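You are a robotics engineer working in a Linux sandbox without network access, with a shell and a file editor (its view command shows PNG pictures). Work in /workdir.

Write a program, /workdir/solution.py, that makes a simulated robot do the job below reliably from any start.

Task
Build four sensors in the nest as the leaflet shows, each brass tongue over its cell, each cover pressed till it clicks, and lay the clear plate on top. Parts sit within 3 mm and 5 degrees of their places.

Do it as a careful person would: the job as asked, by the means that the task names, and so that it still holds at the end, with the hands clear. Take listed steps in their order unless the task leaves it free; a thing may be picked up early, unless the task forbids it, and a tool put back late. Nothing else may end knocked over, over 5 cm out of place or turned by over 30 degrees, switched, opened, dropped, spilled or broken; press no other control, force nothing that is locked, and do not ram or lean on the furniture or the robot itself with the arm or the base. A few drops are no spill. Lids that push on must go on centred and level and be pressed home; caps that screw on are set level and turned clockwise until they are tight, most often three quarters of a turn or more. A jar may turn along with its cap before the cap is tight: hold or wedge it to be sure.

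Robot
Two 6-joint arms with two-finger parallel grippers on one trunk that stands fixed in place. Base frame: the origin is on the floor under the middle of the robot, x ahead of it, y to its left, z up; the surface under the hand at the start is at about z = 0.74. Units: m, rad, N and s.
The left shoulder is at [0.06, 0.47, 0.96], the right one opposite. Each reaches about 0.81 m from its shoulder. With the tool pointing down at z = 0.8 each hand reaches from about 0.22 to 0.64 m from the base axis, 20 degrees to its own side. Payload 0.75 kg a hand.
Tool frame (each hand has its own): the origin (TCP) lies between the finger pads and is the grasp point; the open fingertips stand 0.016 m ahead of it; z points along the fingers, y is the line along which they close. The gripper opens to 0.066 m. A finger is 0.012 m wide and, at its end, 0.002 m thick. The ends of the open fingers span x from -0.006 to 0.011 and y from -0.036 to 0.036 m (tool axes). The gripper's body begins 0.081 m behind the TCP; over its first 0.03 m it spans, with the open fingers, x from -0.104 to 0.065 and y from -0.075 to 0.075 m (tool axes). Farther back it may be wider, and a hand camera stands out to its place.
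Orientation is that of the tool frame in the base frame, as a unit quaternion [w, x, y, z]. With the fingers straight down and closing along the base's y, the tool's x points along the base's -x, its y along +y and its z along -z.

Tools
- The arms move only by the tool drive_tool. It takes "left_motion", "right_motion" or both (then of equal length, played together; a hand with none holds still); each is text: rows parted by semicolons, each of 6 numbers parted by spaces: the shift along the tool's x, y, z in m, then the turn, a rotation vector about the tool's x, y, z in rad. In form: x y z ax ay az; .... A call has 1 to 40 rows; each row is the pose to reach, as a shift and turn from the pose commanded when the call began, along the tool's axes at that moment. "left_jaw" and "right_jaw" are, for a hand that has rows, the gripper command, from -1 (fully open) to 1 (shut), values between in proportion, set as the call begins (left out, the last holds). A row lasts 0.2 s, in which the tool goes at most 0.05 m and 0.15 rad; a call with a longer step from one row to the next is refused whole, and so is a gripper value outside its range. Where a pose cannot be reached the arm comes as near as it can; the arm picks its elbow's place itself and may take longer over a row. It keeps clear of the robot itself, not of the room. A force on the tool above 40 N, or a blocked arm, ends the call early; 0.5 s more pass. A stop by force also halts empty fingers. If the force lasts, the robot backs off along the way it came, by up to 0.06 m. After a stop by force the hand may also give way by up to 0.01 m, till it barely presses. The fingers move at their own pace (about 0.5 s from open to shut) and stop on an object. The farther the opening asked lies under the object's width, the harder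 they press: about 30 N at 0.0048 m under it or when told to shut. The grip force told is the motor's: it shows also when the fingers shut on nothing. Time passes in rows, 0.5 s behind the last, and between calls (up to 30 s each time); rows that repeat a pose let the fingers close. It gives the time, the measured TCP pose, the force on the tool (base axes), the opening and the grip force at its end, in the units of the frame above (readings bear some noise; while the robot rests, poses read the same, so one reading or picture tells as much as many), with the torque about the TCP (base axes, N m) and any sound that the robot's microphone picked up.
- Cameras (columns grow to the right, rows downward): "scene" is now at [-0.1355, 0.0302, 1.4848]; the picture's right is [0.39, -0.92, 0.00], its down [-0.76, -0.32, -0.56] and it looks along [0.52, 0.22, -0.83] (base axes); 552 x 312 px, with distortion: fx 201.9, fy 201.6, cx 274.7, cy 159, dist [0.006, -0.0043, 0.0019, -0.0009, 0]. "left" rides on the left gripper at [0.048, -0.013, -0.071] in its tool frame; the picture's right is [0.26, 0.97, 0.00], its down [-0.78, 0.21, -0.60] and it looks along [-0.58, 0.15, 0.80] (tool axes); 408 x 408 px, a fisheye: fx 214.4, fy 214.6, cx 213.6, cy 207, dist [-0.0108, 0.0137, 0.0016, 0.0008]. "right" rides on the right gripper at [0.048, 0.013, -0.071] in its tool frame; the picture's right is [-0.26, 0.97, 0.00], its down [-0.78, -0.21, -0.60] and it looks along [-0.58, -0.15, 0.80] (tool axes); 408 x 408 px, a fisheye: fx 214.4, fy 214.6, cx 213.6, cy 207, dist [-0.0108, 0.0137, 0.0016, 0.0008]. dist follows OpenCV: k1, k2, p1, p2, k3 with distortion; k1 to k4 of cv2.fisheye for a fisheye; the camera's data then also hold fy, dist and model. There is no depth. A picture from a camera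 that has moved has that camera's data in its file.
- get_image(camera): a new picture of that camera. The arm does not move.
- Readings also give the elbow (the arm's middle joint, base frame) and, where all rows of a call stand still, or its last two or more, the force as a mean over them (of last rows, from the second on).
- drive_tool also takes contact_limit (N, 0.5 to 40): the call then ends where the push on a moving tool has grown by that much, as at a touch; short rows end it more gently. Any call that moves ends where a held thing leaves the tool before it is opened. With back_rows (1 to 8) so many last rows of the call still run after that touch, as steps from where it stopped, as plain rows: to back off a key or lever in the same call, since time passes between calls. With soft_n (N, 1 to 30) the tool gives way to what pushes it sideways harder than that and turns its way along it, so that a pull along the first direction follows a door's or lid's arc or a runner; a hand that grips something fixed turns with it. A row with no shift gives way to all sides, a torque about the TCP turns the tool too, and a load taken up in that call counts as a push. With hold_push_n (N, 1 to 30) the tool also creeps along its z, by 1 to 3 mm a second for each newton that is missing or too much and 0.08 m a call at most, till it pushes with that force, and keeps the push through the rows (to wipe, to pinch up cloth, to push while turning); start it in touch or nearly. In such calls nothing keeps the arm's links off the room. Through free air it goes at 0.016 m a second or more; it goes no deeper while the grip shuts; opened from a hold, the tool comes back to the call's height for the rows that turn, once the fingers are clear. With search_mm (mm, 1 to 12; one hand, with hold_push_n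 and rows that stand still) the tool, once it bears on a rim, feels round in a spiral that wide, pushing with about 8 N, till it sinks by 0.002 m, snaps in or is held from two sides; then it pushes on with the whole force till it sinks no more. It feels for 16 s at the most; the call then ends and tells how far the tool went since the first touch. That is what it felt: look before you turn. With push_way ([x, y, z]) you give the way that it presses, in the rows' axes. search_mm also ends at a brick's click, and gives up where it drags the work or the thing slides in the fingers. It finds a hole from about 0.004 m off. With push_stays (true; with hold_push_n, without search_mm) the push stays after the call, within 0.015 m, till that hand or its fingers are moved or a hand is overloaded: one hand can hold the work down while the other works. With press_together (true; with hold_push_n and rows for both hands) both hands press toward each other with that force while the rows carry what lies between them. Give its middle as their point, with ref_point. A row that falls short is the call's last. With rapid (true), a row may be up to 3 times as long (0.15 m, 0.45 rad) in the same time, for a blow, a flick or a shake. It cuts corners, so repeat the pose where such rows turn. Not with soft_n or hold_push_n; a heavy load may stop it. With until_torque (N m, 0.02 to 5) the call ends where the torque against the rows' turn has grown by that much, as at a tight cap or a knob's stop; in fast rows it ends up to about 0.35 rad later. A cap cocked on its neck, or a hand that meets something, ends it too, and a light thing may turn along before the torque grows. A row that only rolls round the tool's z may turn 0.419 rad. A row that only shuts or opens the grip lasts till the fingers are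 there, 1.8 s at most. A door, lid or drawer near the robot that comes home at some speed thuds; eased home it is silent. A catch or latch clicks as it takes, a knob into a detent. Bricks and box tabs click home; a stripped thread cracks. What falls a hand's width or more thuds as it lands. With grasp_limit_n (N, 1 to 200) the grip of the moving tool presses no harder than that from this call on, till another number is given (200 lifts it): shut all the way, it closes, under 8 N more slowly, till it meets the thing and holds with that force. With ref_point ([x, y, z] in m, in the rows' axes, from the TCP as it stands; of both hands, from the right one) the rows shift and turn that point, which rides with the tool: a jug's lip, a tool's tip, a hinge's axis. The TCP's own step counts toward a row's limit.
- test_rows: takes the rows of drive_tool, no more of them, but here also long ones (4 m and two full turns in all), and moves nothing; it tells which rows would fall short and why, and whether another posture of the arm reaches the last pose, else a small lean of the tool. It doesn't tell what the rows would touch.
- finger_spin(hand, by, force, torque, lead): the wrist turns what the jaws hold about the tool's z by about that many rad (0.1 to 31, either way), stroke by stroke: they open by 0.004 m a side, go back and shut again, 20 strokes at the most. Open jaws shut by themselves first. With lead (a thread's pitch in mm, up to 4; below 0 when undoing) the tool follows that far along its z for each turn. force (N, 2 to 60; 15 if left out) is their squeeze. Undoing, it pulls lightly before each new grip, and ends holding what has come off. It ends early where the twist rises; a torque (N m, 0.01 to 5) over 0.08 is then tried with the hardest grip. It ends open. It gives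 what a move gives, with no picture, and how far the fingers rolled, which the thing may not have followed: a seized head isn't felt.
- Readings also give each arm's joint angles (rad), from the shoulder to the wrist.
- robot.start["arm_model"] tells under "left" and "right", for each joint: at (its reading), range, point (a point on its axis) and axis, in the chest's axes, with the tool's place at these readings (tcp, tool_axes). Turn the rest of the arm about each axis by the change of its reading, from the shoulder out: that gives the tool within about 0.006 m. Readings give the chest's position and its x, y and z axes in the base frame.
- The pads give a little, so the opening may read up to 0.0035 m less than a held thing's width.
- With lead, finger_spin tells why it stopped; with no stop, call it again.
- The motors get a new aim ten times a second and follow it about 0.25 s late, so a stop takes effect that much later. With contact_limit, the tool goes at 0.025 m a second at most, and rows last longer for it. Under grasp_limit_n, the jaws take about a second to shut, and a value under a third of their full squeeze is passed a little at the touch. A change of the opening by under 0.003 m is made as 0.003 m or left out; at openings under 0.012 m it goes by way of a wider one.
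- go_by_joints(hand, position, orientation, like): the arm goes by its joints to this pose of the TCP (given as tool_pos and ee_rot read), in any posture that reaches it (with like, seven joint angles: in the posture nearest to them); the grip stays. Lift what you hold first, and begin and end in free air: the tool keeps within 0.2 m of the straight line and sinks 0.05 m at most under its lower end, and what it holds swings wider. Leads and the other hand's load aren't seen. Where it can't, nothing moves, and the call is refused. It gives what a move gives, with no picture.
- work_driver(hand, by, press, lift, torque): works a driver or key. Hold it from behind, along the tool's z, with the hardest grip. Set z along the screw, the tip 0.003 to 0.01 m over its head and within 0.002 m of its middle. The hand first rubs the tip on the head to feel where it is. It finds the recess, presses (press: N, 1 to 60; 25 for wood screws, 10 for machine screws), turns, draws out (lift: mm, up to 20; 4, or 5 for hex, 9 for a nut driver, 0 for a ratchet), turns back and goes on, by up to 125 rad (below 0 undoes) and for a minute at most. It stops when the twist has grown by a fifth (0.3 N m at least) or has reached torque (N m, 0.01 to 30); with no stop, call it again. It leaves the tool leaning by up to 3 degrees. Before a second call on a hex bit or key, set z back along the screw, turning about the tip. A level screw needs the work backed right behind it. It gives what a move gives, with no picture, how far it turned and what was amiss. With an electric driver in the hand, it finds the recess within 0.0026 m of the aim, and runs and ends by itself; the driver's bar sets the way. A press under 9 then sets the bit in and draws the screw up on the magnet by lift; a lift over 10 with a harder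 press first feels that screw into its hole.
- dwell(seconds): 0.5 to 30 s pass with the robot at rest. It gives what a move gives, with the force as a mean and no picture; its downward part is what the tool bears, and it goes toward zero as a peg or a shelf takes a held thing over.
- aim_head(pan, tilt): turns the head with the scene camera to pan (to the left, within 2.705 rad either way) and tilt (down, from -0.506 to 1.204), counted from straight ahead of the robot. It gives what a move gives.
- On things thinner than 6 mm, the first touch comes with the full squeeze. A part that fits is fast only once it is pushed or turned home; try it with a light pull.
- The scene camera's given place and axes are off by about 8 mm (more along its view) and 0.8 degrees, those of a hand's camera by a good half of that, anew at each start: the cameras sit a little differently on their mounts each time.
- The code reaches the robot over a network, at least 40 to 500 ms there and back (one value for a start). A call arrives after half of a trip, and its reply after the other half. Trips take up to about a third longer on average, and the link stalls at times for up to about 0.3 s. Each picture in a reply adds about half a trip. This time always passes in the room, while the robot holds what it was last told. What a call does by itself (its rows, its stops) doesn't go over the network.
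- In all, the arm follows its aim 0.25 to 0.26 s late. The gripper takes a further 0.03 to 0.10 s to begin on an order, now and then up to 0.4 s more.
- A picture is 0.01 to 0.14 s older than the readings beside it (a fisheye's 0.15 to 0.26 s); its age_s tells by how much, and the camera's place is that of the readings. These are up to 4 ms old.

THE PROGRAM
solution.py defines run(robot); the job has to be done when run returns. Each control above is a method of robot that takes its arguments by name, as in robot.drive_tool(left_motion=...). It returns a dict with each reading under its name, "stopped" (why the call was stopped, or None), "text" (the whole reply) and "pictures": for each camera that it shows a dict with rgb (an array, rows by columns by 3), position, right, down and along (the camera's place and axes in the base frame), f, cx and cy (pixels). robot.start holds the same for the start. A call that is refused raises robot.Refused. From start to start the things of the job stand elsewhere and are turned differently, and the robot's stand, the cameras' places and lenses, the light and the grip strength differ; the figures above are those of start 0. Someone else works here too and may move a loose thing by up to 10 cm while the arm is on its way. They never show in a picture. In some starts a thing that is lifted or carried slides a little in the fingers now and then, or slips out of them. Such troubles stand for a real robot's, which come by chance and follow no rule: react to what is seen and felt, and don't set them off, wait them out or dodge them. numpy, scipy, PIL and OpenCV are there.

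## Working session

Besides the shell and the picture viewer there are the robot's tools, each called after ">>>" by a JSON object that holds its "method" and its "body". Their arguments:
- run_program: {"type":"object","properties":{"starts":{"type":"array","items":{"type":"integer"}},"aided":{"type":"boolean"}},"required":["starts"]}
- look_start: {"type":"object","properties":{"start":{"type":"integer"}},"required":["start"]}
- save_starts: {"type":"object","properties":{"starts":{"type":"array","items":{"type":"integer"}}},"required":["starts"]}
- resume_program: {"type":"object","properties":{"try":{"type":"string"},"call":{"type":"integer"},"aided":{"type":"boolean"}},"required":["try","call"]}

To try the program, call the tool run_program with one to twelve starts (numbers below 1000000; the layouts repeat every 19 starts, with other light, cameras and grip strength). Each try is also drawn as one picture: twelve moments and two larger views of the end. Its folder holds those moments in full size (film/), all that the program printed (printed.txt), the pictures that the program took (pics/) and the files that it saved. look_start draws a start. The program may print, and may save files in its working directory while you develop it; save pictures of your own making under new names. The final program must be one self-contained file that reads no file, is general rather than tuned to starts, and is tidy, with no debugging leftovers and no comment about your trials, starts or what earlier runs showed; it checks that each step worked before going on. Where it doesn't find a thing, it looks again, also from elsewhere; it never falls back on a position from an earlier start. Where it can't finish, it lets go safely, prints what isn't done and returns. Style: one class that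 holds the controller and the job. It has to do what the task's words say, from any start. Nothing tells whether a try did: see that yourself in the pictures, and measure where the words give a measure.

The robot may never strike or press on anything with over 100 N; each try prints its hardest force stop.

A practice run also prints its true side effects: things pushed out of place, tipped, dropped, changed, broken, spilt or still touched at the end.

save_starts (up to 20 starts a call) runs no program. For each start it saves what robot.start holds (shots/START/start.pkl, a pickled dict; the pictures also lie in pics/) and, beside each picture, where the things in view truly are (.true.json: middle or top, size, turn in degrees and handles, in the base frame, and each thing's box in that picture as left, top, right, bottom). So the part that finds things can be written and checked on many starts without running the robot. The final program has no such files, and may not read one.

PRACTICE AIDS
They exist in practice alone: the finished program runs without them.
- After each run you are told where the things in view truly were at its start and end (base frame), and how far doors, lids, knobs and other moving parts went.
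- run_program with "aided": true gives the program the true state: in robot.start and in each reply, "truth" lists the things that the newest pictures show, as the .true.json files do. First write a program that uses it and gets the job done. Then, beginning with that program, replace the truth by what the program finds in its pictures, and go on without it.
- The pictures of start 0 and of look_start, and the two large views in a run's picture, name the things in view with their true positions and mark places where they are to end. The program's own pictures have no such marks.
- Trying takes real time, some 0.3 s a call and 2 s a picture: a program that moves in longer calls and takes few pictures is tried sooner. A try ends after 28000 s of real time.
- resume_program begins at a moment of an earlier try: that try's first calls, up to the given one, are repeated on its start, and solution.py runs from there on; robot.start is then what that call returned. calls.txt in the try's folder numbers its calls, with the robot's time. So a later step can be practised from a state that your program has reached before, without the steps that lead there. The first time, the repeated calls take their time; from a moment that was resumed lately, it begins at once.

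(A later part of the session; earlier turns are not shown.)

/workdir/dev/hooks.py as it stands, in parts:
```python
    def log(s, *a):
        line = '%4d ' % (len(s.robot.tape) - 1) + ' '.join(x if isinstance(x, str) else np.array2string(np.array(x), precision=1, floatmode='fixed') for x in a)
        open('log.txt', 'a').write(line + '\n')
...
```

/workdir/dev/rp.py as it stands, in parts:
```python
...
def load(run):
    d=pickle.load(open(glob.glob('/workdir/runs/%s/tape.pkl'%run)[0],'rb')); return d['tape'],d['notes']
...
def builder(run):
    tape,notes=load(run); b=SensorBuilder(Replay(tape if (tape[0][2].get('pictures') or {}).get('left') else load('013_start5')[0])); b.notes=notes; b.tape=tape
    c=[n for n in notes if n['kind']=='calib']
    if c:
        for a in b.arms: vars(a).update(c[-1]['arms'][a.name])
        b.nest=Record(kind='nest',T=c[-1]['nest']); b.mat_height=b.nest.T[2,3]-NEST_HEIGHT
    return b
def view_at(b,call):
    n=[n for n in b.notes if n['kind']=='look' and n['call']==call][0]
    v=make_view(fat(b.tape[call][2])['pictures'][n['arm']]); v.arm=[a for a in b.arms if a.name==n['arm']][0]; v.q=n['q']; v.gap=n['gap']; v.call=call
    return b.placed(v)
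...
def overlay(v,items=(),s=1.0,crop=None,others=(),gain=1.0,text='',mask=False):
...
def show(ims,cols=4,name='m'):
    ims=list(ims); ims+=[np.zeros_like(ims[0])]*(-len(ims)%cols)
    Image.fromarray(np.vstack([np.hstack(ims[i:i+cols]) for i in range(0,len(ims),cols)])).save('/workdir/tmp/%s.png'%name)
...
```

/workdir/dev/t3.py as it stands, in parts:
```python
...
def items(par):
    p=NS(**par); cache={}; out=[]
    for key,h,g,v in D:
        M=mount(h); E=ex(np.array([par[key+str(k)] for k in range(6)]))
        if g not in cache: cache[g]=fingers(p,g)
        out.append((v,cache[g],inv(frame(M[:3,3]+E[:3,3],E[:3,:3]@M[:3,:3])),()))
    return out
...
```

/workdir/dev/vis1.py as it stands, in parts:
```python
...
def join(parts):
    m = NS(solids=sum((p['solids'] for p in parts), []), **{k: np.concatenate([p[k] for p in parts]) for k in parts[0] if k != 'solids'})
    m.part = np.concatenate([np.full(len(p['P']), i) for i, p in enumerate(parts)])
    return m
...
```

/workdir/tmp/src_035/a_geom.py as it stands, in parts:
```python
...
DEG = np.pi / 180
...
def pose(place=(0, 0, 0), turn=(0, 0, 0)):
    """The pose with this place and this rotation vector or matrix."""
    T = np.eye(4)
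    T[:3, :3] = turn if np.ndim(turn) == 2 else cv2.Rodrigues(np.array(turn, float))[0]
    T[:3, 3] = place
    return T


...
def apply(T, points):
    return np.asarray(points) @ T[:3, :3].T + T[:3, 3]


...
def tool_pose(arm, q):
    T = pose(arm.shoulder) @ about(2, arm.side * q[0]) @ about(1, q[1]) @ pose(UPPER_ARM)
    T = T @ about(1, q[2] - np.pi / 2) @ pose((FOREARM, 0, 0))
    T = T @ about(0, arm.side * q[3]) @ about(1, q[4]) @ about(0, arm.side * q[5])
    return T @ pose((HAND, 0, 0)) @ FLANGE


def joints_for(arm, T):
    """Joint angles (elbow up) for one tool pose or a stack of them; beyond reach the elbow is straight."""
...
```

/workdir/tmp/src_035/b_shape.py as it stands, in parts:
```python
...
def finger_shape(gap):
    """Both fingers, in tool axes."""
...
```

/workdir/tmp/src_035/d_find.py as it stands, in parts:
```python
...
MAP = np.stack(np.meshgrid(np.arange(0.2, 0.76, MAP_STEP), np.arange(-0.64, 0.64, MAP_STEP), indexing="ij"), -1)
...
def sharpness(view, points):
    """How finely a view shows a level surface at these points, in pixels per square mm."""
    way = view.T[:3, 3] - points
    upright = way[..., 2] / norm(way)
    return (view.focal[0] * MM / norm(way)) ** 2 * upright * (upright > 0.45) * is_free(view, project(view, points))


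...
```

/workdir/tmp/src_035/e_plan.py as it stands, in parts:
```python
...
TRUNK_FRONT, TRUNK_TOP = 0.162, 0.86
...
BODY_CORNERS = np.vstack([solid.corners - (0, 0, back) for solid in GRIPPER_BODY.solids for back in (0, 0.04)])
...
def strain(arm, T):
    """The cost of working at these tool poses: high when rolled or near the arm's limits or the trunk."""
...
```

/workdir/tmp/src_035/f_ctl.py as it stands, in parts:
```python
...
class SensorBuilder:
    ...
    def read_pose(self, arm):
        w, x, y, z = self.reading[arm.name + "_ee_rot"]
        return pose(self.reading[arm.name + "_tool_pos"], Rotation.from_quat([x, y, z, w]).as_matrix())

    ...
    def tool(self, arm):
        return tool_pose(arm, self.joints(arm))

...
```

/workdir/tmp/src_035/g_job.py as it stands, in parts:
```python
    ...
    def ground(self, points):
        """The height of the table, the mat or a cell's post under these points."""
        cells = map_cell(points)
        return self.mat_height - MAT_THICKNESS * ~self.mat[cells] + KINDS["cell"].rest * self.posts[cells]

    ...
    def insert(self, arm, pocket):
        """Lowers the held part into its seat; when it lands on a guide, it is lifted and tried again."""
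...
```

View /workdir/tmp/m.png

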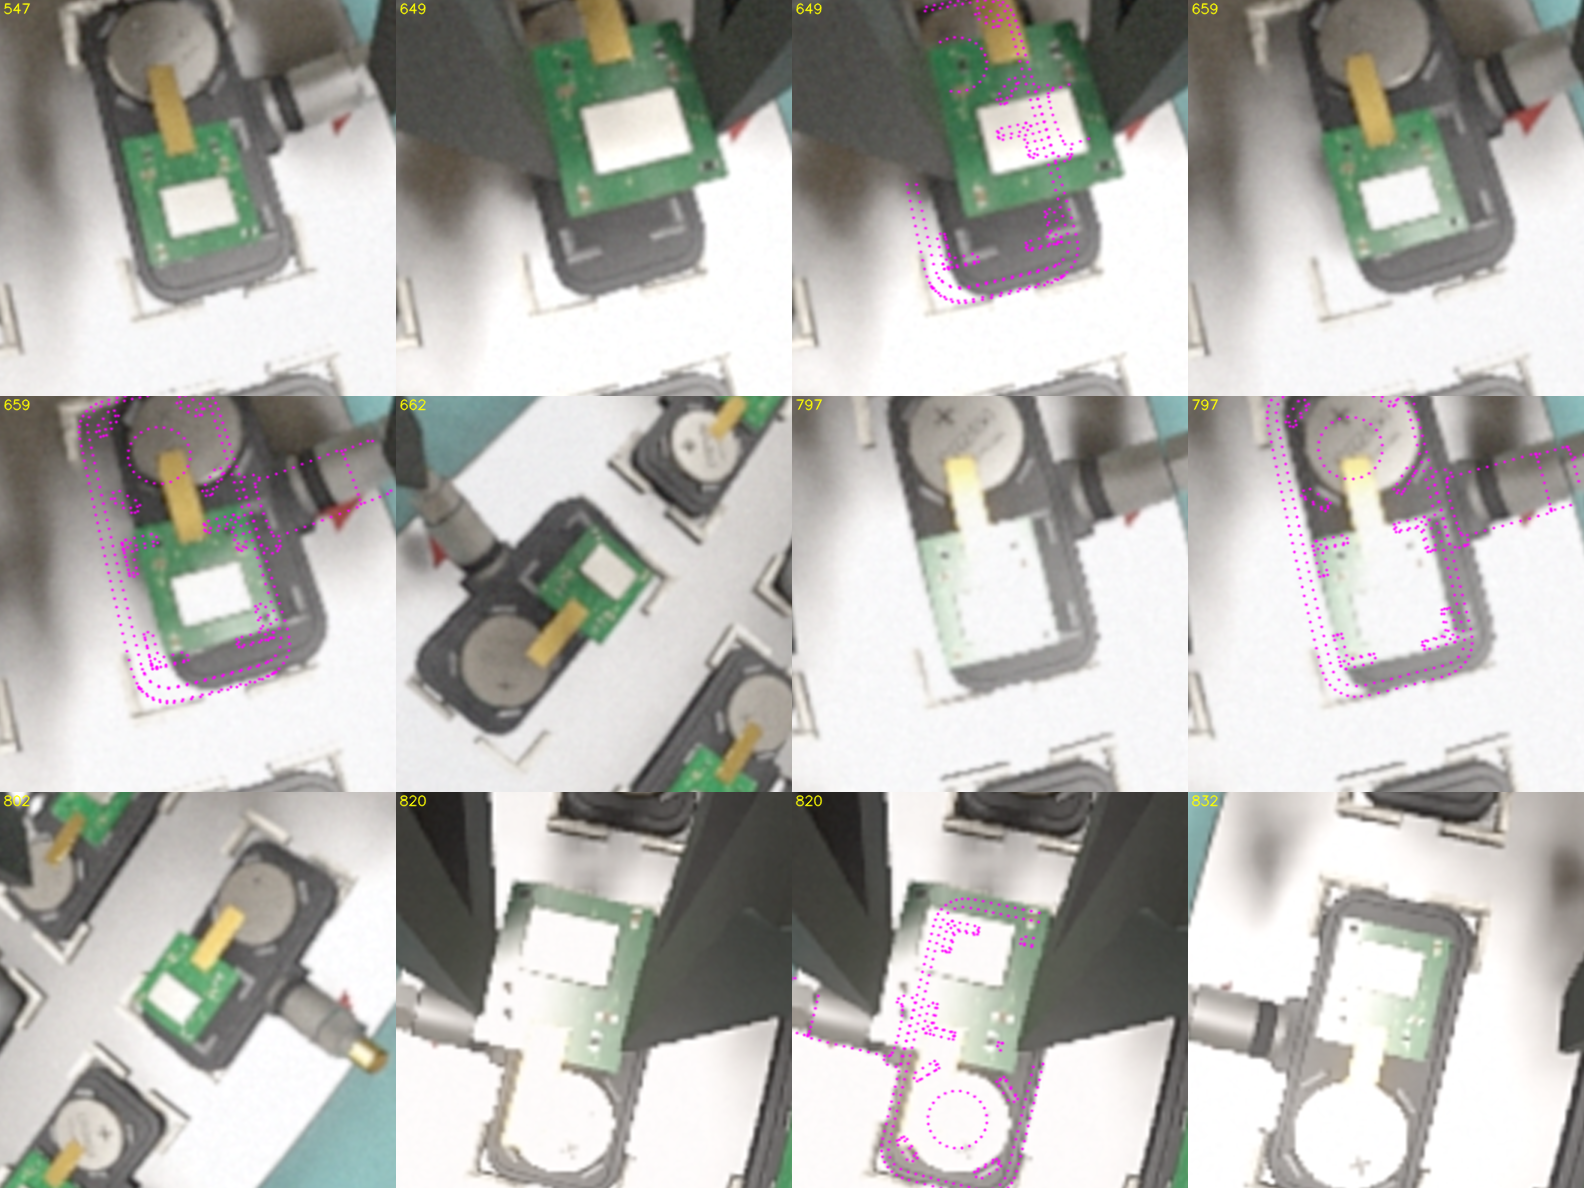

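```bash
cd /workdir; cat > tmp/t.py <<'EOF'
import glob,os,numpy as np
R=[]
for d in sorted(glob.glob('/workdir/runs/0[23]*')):
    if not os.path.exists(d+'/log.txt') or os.path.basename(d)[:3]<'022': continue
    L=[l.split() for l in open(d+'/log.txt')]; cur=None
    for w in L:
        if len(w)<3: continue
        if w[1]=='PLAN': cur=[os.path.basename(d),w[0],w[2],[],0]; R.append(cur)
        if w[1]=='shell' and cur and not cur[4] and cur[2]!='shell': cur[3].append(float(w[3]))
        if w[1] in('DOWN?','HELDUP') and cur and cur[3]: cur[4]=1
for kind in('cell','module','cover'):
    S=[r for r in R if r[2]==kind and len(r[3])>=2]
    print(kind,len(S),np.percentile([r[3][0] for r in S],[0,1,5,25,50]).round(2),np.percentile([r[3][1] for r in S],[0,1,5,25,50]).round(2),np.percentile([max(r[3][:2]) for r in S],[0,1,5,25,50]).round(2))
    print('   ',[(r[0][1:3]+r[0][9:],r[1],r[3][:2]) for r in S if max(r[3][:2])<.3])
EOF
python3 tmp/t.py
```

```text
cell 246 [0.08 0.09 0.32 0.41 0.45] [0.1  0.11 0.29 0.36 0.41] [0.1  0.11 0.34 0.42 0.46]
    [('2439', '335', [0.25, 0.28]), ('2541', '504', [0.08, 0.1]), ('3263', '243', [0.08, 0.1]), ('3263', '384', [0.11, 0.12]), ('3263', '511', [0.11, 0.17]), ('3263', '642', [0.1, 0.15]), ('3263', '775', [0.12, 0.12]), ('3263', '831', [0.12, 0.13]), ('3263', '912', [0.2, 0.15]), ('3363', '0', [0.09, 0.1])]
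module 232 [0.15 0.21 0.27 0.36 0.42] [0.16 0.17 0.29 0.35 0.4 ] [0.17 0.21 0.31 0.39 0.43]
    [('2323', '283', [0.29, 0.29]), ('2328', '466', [0.28, 0.26]), ('2452', '500', [0.22, 0.29]), ('2542', '597', [0.24, 0.24]), ('2660', '378', [0.22, 0.17]), ('2665', '490', [0.24, 0.25]), ('3476', '440', [0.24, 0.27]), ('3599', '634', [0.15, 0.17]), ('3599', '666', [0.18, 0.16]), ('3599', '725', [0.22, 0.18]), ('3599', '772', [0.2, 0.17])]
cover 216 [0.12 0.14 0.23 0.35 0.41] [0.   0.07 0.21 0.35 0.48] [0.12 0.22 0.29 0.39 0.5 ]
    [('2215', '484', [0.27, 0.16]), ('2322', '554', [0.25, 0.19]), ('2323', '691', [0.24, 0.21]), ('2332', '550', [0.17, 0.15]), ('2438', '268', [0.29, 0.18]), ('2439', '679', [0.12, 0.1]), ('2545', '696', [0.27, 0.29]), ('2550', '1069', [0.22, 0.27]), ('2551', '728', [0.26, 0.29]), ('2551', '766', [0.18, 0.22]), ('2665', '569', [0.26, 0.29]), ('3476', '240', [0.23, 0.23]), ('3491', '571', [0.19, 0.23]), ('35104', '637', [0.22, 0.28])]
```

```bash
cd /workdir; cat > dev/leans2.py <<'EOF'
import sys,re,os; sys.path.insert(0,'/workdir/dev')
from rp import *
rows=[]
for d in sorted(glob.glob('/workdir/runs/0[2-9]*')):
    run=os.path.basename(d)
    if not os.path.exists(d+'/log.txt') or run[:3]<'023' or not os.path.exists(d+'/tape.pkl'): continue
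    L=[l.rstrip() for l in open(d+'/log.txt')]; b=None
    for k,l in enumerate(L):
        w=l.split()
        if len(w)>2 and w[1]=='PLAN' and int(w[-1])>10:
            homes=[]; out=''
            for m in L[k+1:k+14]:
                v=m.split()
                if v[1] in('PLAN','SEEK'): break
                if v[1] in('HELDUP','home'): homes.append((int(v[0]),v[1],np.array(re.findall(r'-?\d+\.\d',m),float)))
                if v[1]=='MISHAP': out='!!'+' '.join(v[2:7]); break
                if v[1]=='held': out='ok'; break
            if len(homes)<2: continue
            if b is None:
                D=pickle.load(open(d+'/tape.pkl','rb')); b=builder(run); st=D['states']
            vars(b).update(pickle.loads(st[max(c for c in st if c<=int(w[0]))]))
            if not hasattr(b,'posts'): b.posts=np.zeros(MAP.shape[:2],bool)
            c,how,miss=homes[1]; n=[n for n in b.notes if n['kind']=='move' and n['call']<=c][-1]; arm=[a for a in b.arms if a.name==n['arm']][0]
            T=tool_pose(arm,n['q']); gap=b.tape[c][2][arm.name+'_finger_gap']; T0=pose(-(miss[:3]+miss[3:])/2e3)@T
            cl=[]
            for S in(T0,T):
                P=apply(S,finger_shape(round(gap,3)).at); cl.append((P[:,2]-b.ground(P)).min()*1e3)
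            if T[2,3]<.785: rows.append((w[2],cl[0],'%s %s %s slope %s roll %d plan %.1f final %.1f %s %s'%(run[1:3]+run[9:],w[0],'rough'*('rough' in w),w[-1],np.arcsin(abs(T[2,1]))/DEG,*cl,how,out)))
for r in sorted(rows): print(r[0],r[2])
EOF
python3 dev/leans2.py
```

```text
cell 2455 418  slope 21 roll 4 plan 4.6 final 4.0 home !!dropped gaps [65.8 0.0]
cell 2449 423  slope 42 roll 4 plan 5.8 final 6.6 home !!dropped gaps [65.9 0.0]
cover 3484 796  slope 29 roll 27 plan -1.0 final 0.9 home ok
cover 3599 925  slope 28 roll 27 plan -0.8 final 1.2 home ok
cover 2542 783  slope 20 roll 20 plan -0.3 final 0.4 home ok
cover 2661 662  slope 21 roll 20 plan -0.1 final 0.2 home ok
cover 2665 697  slope 25 roll 26 plan 0.5 final 1.9 home ok
cover 3596 668  slope 29 roll 28 plan 2.1 final 4.5 home ok
cover 2550 887  slope 19 roll 17 plan 2.2 final 2.8 home !!the grip on a cover
cover 2439 755  slope 25 roll 24 plan 3.2 final 4.7 home ok
cover 2658 765  slope 25 roll 25 plan 4.3 final 5.0 home ok
module 3479 536  slope 27 roll 28 plan -3.7 final 1.0 HELDUP !!the grip on a module
module 2545 646 rough slope 33 roll 23 plan -2.9 final 2.3 HELDUP ok
module 2322 475  slope 32 roll 32 plan -2.7 final 1.3 HELDUP !!the grip on a module
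module 3598 473 rough slope 35 roll 0 plan -2.6 final 1.8 HELDUP !!the grip on a module
module 2660 658  slope 23 roll 19 plan -1.9 final 1.7 HELDUP !!the grip on a module
module 2546 714  slope 37 roll 31 plan -1.6 final 1.3 HELDUP ok
module 3478 440  slope 38 roll 27 plan 0.6 final 1.4 home ok
module 3160 9 rough slope 34 roll 0 plan 0.8 final 2.6 home ok
module 2665 490  slope 31 roll 23 plan 0.8 final 1.6 home ok
module 3479 478 rough slope 29 roll 10 plan 1.1 final 1.7 home ok
module 2322 435  slope 34 roll 14 plan 2.3 final 3.4 home ok
module 3484 606 rough slope 31 roll 1 plan 2.5 final 2.4 home ok
module 2660 255  slope 35 roll 16 plan 2.8 final 3.7 home ok
module 2673 554 rough slope 39 roll 2 plan 2.9 final 3.1 home ok
module 35111 548 rough slope 41 roll 0 plan 3.0 final 2.3 home ok
module 2660 302  slope 37 roll 15 plan 3.1 final 2.6 home ok
module 2335 491 rough slope 42 roll 1 plan 4.4 final 3.6 home ok
module 2439 588  slope 53 roll 1 plan 4.4 final 9.7 HELDUP ok
module 3596 518  slope 53 roll 0 plan 6.7 final 2.0 home ok
module 3598 542  slope 42 roll 0 plan 6.8 final 7.6 HELDUP ok
module 2658 627  slope 56 roll 0 plan 8.3 final 9.1 home ok
shell 2323 134  slope 26 roll 25 plan 1.3 final 2.9 home ok
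shell 35104 169  slope 23 roll 22 plan 1.5 final 2.1 home ok
shell 2328 152  slope 23 roll 22 plan 1.6 final 2.0 home ok
shell 2661 144  slope 26 roll 25 plan 1.7 final 2.8 home ok
shell 2545 162  slope 21 roll 20 plan 1.9 final 2.4 home !!dropped gaps [ 0.0 66.0]
shell 3599 197  slope 25 roll 25 plan 1.9 final 2.4 home ok
shell 2542 201  slope 26 roll 25 plan 1.9 final 3.2 home ok
shell 2666 178  slope 23 roll 22 plan 2.3 final 2.5 home ok
shell 2447 187  slope 23 roll 23 plan 2.5 final 3.3 home ok
shell 3494 150  slope 23 roll 23 plan 3.1 final 2.6 home ok
shell 2663 153  slope 21 roll 18 plan 3.2 final 3.8 home ok
shell 3482 180  slope 20 roll 18 plan 3.6 final 3.8 home ok
shell 2544 206  slope 21 roll 18 plan 4.0 final 4.5 home !!dropped gaps [ 0.0 66.0]
shell 2551 334  slope 15 roll 7 plan 4.1 final 4.5 home ok
shell 2545 127  slope 17 roll 7 plan 4.1 final 4.7 home ok
shell 2546 410  slope 22 roll 21 plan 4.2 final 4.3 home ok
shell 2325 157  slope 21 roll 18 plan 4.6 final 5.2 home ok
shell 2326 136  slope 17 roll 7 plan 5.2 final 6.2 home ok
shell 2550 208  slope 16 roll 6 plan 5.3 final 5.8 home !!dropped gaps [ 0.0 66.0]
shell 2323 110  slope 15 roll 5 plan 5.4 final 5.0 home ok
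shell 2670 140  slope 15 roll 6 plan 5.5 final 5.2 home ok
shell 35102 141  slope 18 roll 6 plan 5.6 final 5.3 home ok
shell 2332 136  slope 15 roll 6 plan 5.6 final 5.5 home ok
shell 2661 105  slope 15 roll 5 plan 5.7 final 6.1 home ok
shell 3489 147  slope 16 roll 6 plan 6.4 final 5.8 home ok
shell 2542 160  slope 15 roll 5 plan 6.4 final 6.2 home ok
shell 3599 112  slope 15 roll 5 plan 6.4 final 6.2 home ok
shell 2449 102  slope 17 roll 1 plan 9.7 final 9.2 home ok
shell 2541 246  slope 11 roll 1 plan 13.3 final 13.4 home ok
```

```bash
cd /workdir; cat > tmp/t.py <<'EOF'
import sys; sys.path.insert(0,'/workdir/dev')
from rp import *
b=builder('035_start98'); P=np.array([.258,-.519,.744]); R=[]
for n in b.notes:
    if n['kind']=='look' and n['call']>488 and n['arm']=='right':
        v=view_at(b,n['call']); s=sharpness(v,P[None])[0]
        if s>0: R.append((s,v))
R.sort(key=lambda r:-r[0]); print([(round(s,2),v.call) for s,v in R])
show([overlay(v,[],6,(P,30),text=str(v.call)) for s,v in R[:4]],4)
EOF
python3 tmp/t.py; grep -l "1[6-8][0-9]\b" /dev/null; python3 - <<'EOF'
import glob,pickle,os,collections
for d in sorted(glob.glob('/workdir/runs/0[23]*')):
    if not os.path.exists(d+'/tape.pkl'): continue
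    tape=pickle.load(open(d+'/tape.pkl','rb'))['tape']; S=collections.defaultdict(list)
    for k,(n,kw,r) in enumerate(tape):
        if n=='get_image':
            for t in r.get('truth') or []:
                if t['tilt']>65 and 'cell' not in t['name'] and t['centre'][2]<.8: S[t['name'],t['tilt']//10*10].append(k)
    if S: print(os.path.basename(d),{k:(v[0],v[-1],len(v)) for k,v in S.items()})
EOF
```

```text
[(np.float64(0.54), 762), (np.float64(0.54), 623), (np.float64(0.42), 752), (np.float64(0.42), 613), (np.float64(0.38), 716), (np.float64(0.32), 706), (np.float64(0.25), 801), (np.float64(0.25), 670), (np.float64(0.24), 660), (np.float64(0.24), 791), (np.float64(0.14), 708), (np.float64(0.1), 662), (np.float64(0.1), 793)]
025_start46 {('snap cover', 90): (859, 1088, 90)}
026_start60 {('radio module', 180): (677, 884, 98)}
032_start63 {('sensor shell', 160): (1172, 1216, 22)}
035_start102 {('sensor shell', 170): (69, 422, 144)}
035_start98 {('radio module', 180): (491, 820, 47)}
```

View /workdir/tmp/m.png

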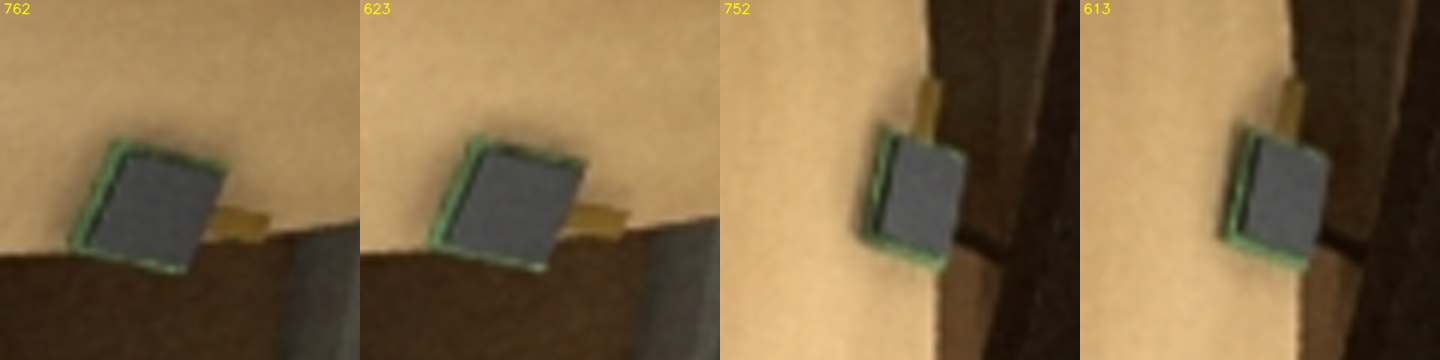

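```bash
cd /workdir; python3 - <<'EOF'
import glob,os,collections
C=collections.Counter(); n=0; P=collections.Counter()
for d in sorted(glob.glob('/workdir/runs/0[123]*')):
    run=os.path.basename(d)
    if not os.path.exists(d+'/log.txt') or run[:3] not in('017','018','022','023','024','025','026','034','035'): continue
    n+=1; kind=None
    for l in open(d+'/log.txt'):
        w=l.split()
        if len(w)>2 and w[1]=='PLAN': kind=w[2]; P[kind]+=1; pl=l
        if 'MISHAP' in l and ('left the tool' in l or 'slipped' in l or 'sit well' in l): C[kind]+=1; print(run,w[0],kind,' '.join(w[2:12])[:60],'rough' in pl)
print(n,C,P)
EOF
```

```text
017_start1 138 shell stopped in row 5 (left hand): the held thing left False
017_start3 537 module stopped in row 27 (right hand): the held thing left False
018_start6 187 shell stopped in row 1 (left hand): the held thing left False
024_start43 118 shell stopped in row 4 (left hand): the held thing left False
025_start41 351 cell stopped in row 34 (right hand): the held thing left False
025_start48 169 shell stopped in row 5 (left hand): the held thing left False
025_start48 960 shell stopped in row 5 (right hand): the held thing left False
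026_start60 75 shell stopped in row 4 (left hand): the held thing left False
026_start60 583 module the module does not sit well in the fingers gaps False
026_start63 470 cell stopped in row 4 (left hand): the held thing left False
026_start66 168 shell stopped in row 4 (left hand): the held thing left False
035_start102 65 shell stopped in row 15 (left hand): the held thing left False
035_start111 171 shell stopped in row 5 (left hand): the held thing left False
035_start111 498 module stopped in row 6 (right hand): the held thing left False
035_start99 624 module stopped in row 27 (right hand): the held thing left True
80 Counter({'shell': 9, 'module': 4, 'cell': 2}) Counter({'shell': 492, 'module': 410, 'cell': 408, 'cover': 334, 'plate': 57})
```

```bash
cd /workdir; awk '$1>=136 && $1<=215' runs/035_start99/log.txt | grep -E "PLAN|MISHAP|relocate|home|HELD" | cut -c1-140; cat > tmp/t.py <<'EOF'
import sys; sys.path.insert(0,'/workdir/dev')
from rp import *
b=builder('035_start99'); arm=b.arms[1]; mv={n['call']:n for n in b.notes if n['kind']=='move'}
for c in (145,147,149,157,159,161,171,173,175,183,185,187,197,199,201,203):
    n,kw,r=b.tape[c]
    if n!='drive_tool': print(c,n); continue
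    b.reading=r; T=b.read_pose(arm); C=apply(T,BODY_CORNERS); off=C[:,0]-TRUNK_FRONT+np.maximum(C[:,2]-TRUNK_TOP,0); k=off.argmin()
    print(c,T[:3,3],'z',T[:3,2],'x',T[:3,0],'q',joints_for(arm,T).round(2),'off %.3f'%off[k],C[k],'strain %.1f'%strain(arm,b.tool(arm)),[ (k,v) for k,v in r.items() if 'reach' in k])
EOF
python3 tmp/t.py
```

```text
 136 PLAN shell 1 right relay   lean -24 cost 18.5 [292.3 -65.4 745.2] slope 26
 147 PLAN shell 1 right relay   lean -29 cost 16.2 [292.9 -64.9 745.3] slope 25
 149 MISHAP right hand out of reach, approached as far as the arm can gaps [66.0 44.0]
 151 PLAN shell 1 right relay   lean -29 cost 17.4 [292.9 -64.9 745.3] slope 25
 159 PLAN shell 1 right relay   lean -29 cost 18.1 [293.0 -65.1 745.2] slope 25
 161 MISHAP right hand out of reach, approached as far as the arm can gaps [66.0 44.0]
 163 PLAN shell 1 right relay   lean -19 cost 18.7 [293.0 -65.1 745.2] slope 25
 171 PLAN shell 1 right relay   lean -19 cost 18.5 [293.1 -64.9 745.4] slope 25
 174 relocate shell 0.51 [ -0.8   1.9   1.7 -12.0  20.4   6.1]
 175 MISHAP right hand out of reach, approached as far as the arm can gaps [66.0 44.0]
 177 PLAN shell 1 right relay   lean 0 cost 16.7 [294.1 -64.2 747.8] slope 25
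 185 PLAN shell 1 right relay   lean -29 cost 19.0 [292.8 -65.1 745.6] slope 25
 187 MISHAP right hand out of reach, approached as far as the arm can gaps [66.0 44.0]
 189 PLAN shell 1 left    lean 25 cost 19.3 [292.8 -65.1 745.6] slope 25
 197 PLAN shell 1 left    lean 25 cost 19.5 [293.0 -65.0 745.6] slope 25
 201 relocate shell 0.51 [-0.6 -0.0  1.7 -4.2  5.3 -0.0]
 203 relocate shell 0.50 [ 0.0  0.2  0.3 -0.8 -0.6  1.1]
 204 home n=1 [0.0 0.1 0.6 0.3 0.4 0.2]
 208 home n=4 [-1.5 -1.9  0.5 -1.5 -2.0  0.4]
145 get_image
147 get_image
149 [ 0.2605 -0.0147  0.8099] z [ 0.3237 -0.4844 -0.8128] x [-0.2388 -0.873   0.4253] q [ 1.33  1.    0.9  -0.45  1.68 -0.02] off 0.005 [ 0.163  -0.0097  0.8641] strain 12.5 [('right hand out of reach, approached as far as the arm can', "row 3 (row 3: the arm would meet the robot's body; short by 0.004 m and 0.0 rad)")]
157 get_image
159 get_image
161 [ 0.2604 -0.0157  0.8101] z [ 0.3243 -0.4901 -0.8091] x [-0.2442 -0.8697  0.4289] q [ 1.33  1.01  0.9  -0.45  1.68 -0.02] off 0.005 [ 0.1627 -0.01    0.8639] strain 12.9 [('right hand out of reach, approached as far as the arm can', "row 3 (row 3: the arm would meet the robot's body; short by 0.006 m and 0.0 rad)")]
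171 get_image
173 [ 0.2578 -0.0211  0.8086] z [ 0.3563 -0.3312 -0.8737] x [-0.1874 -0.9414  0.2805] q [ 1.33  0.83  1.2  -0.45  1.39  0.04] off -0.001 [ 0.1599 -0.0305  0.8615] strain 17.5 []
175 [ 0.2579 -0.0216  0.8053] z [ 0.3591 -0.3264 -0.8744] x [-0.1815 -0.9434  0.2776] q [ 1.33  0.83  1.21 -0.45  1.37  0.04] off -0.002 [ 0.16   -0.0318  0.8581] strain 17.6 [('right hand out of reach, approached as far as the arm can', "row 2 (row 2: the arm would meet the robot's body; short by 0.011 m and 0.0 rad)")]
183 get_image
185 get_image
187 [ 0.2613 -0.0145  0.8104] z [ 0.3222 -0.4878 -0.8113] x [-0.2433 -0.8709  0.4269] q [ 1.33  1.01  0.89 -0.45  1.68 -0.02] off 0.006 [ 0.1637 -0.009   0.8645] strain 11.6 [('right hand out of reach, approached as far as the arm can', "row 3 (row 3: the arm would meet the robot's body; short by 0.004 m and 0.0 rad)")]
197 get_image
199 [ 0.3353 -0.5145  0.9527] z [ 0.026   0.028  -0.9993] x [-0.9997 -0.0016 -0.026 ] q [-0.18 -0.21  2.16  0.04  1.16 -0.2 ] off 0.261 [ 0.2697 -0.5424  1.0133] strain 0.0 []
201 get_image
203 get_image
```

```bash
cd /workdir; ls; wc -l src/*
```

```text
dev
pics
runs
shots
solution.py
src
start0
tmp
   147 src/a_geom.py
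   173 src/b_shape.py
   204 src/c_vis.py
   205 src/d_find.py
   220 src/e_plan.py
   319 src/f_ctl.py
   740 src/g_job.py
  2008 total
```

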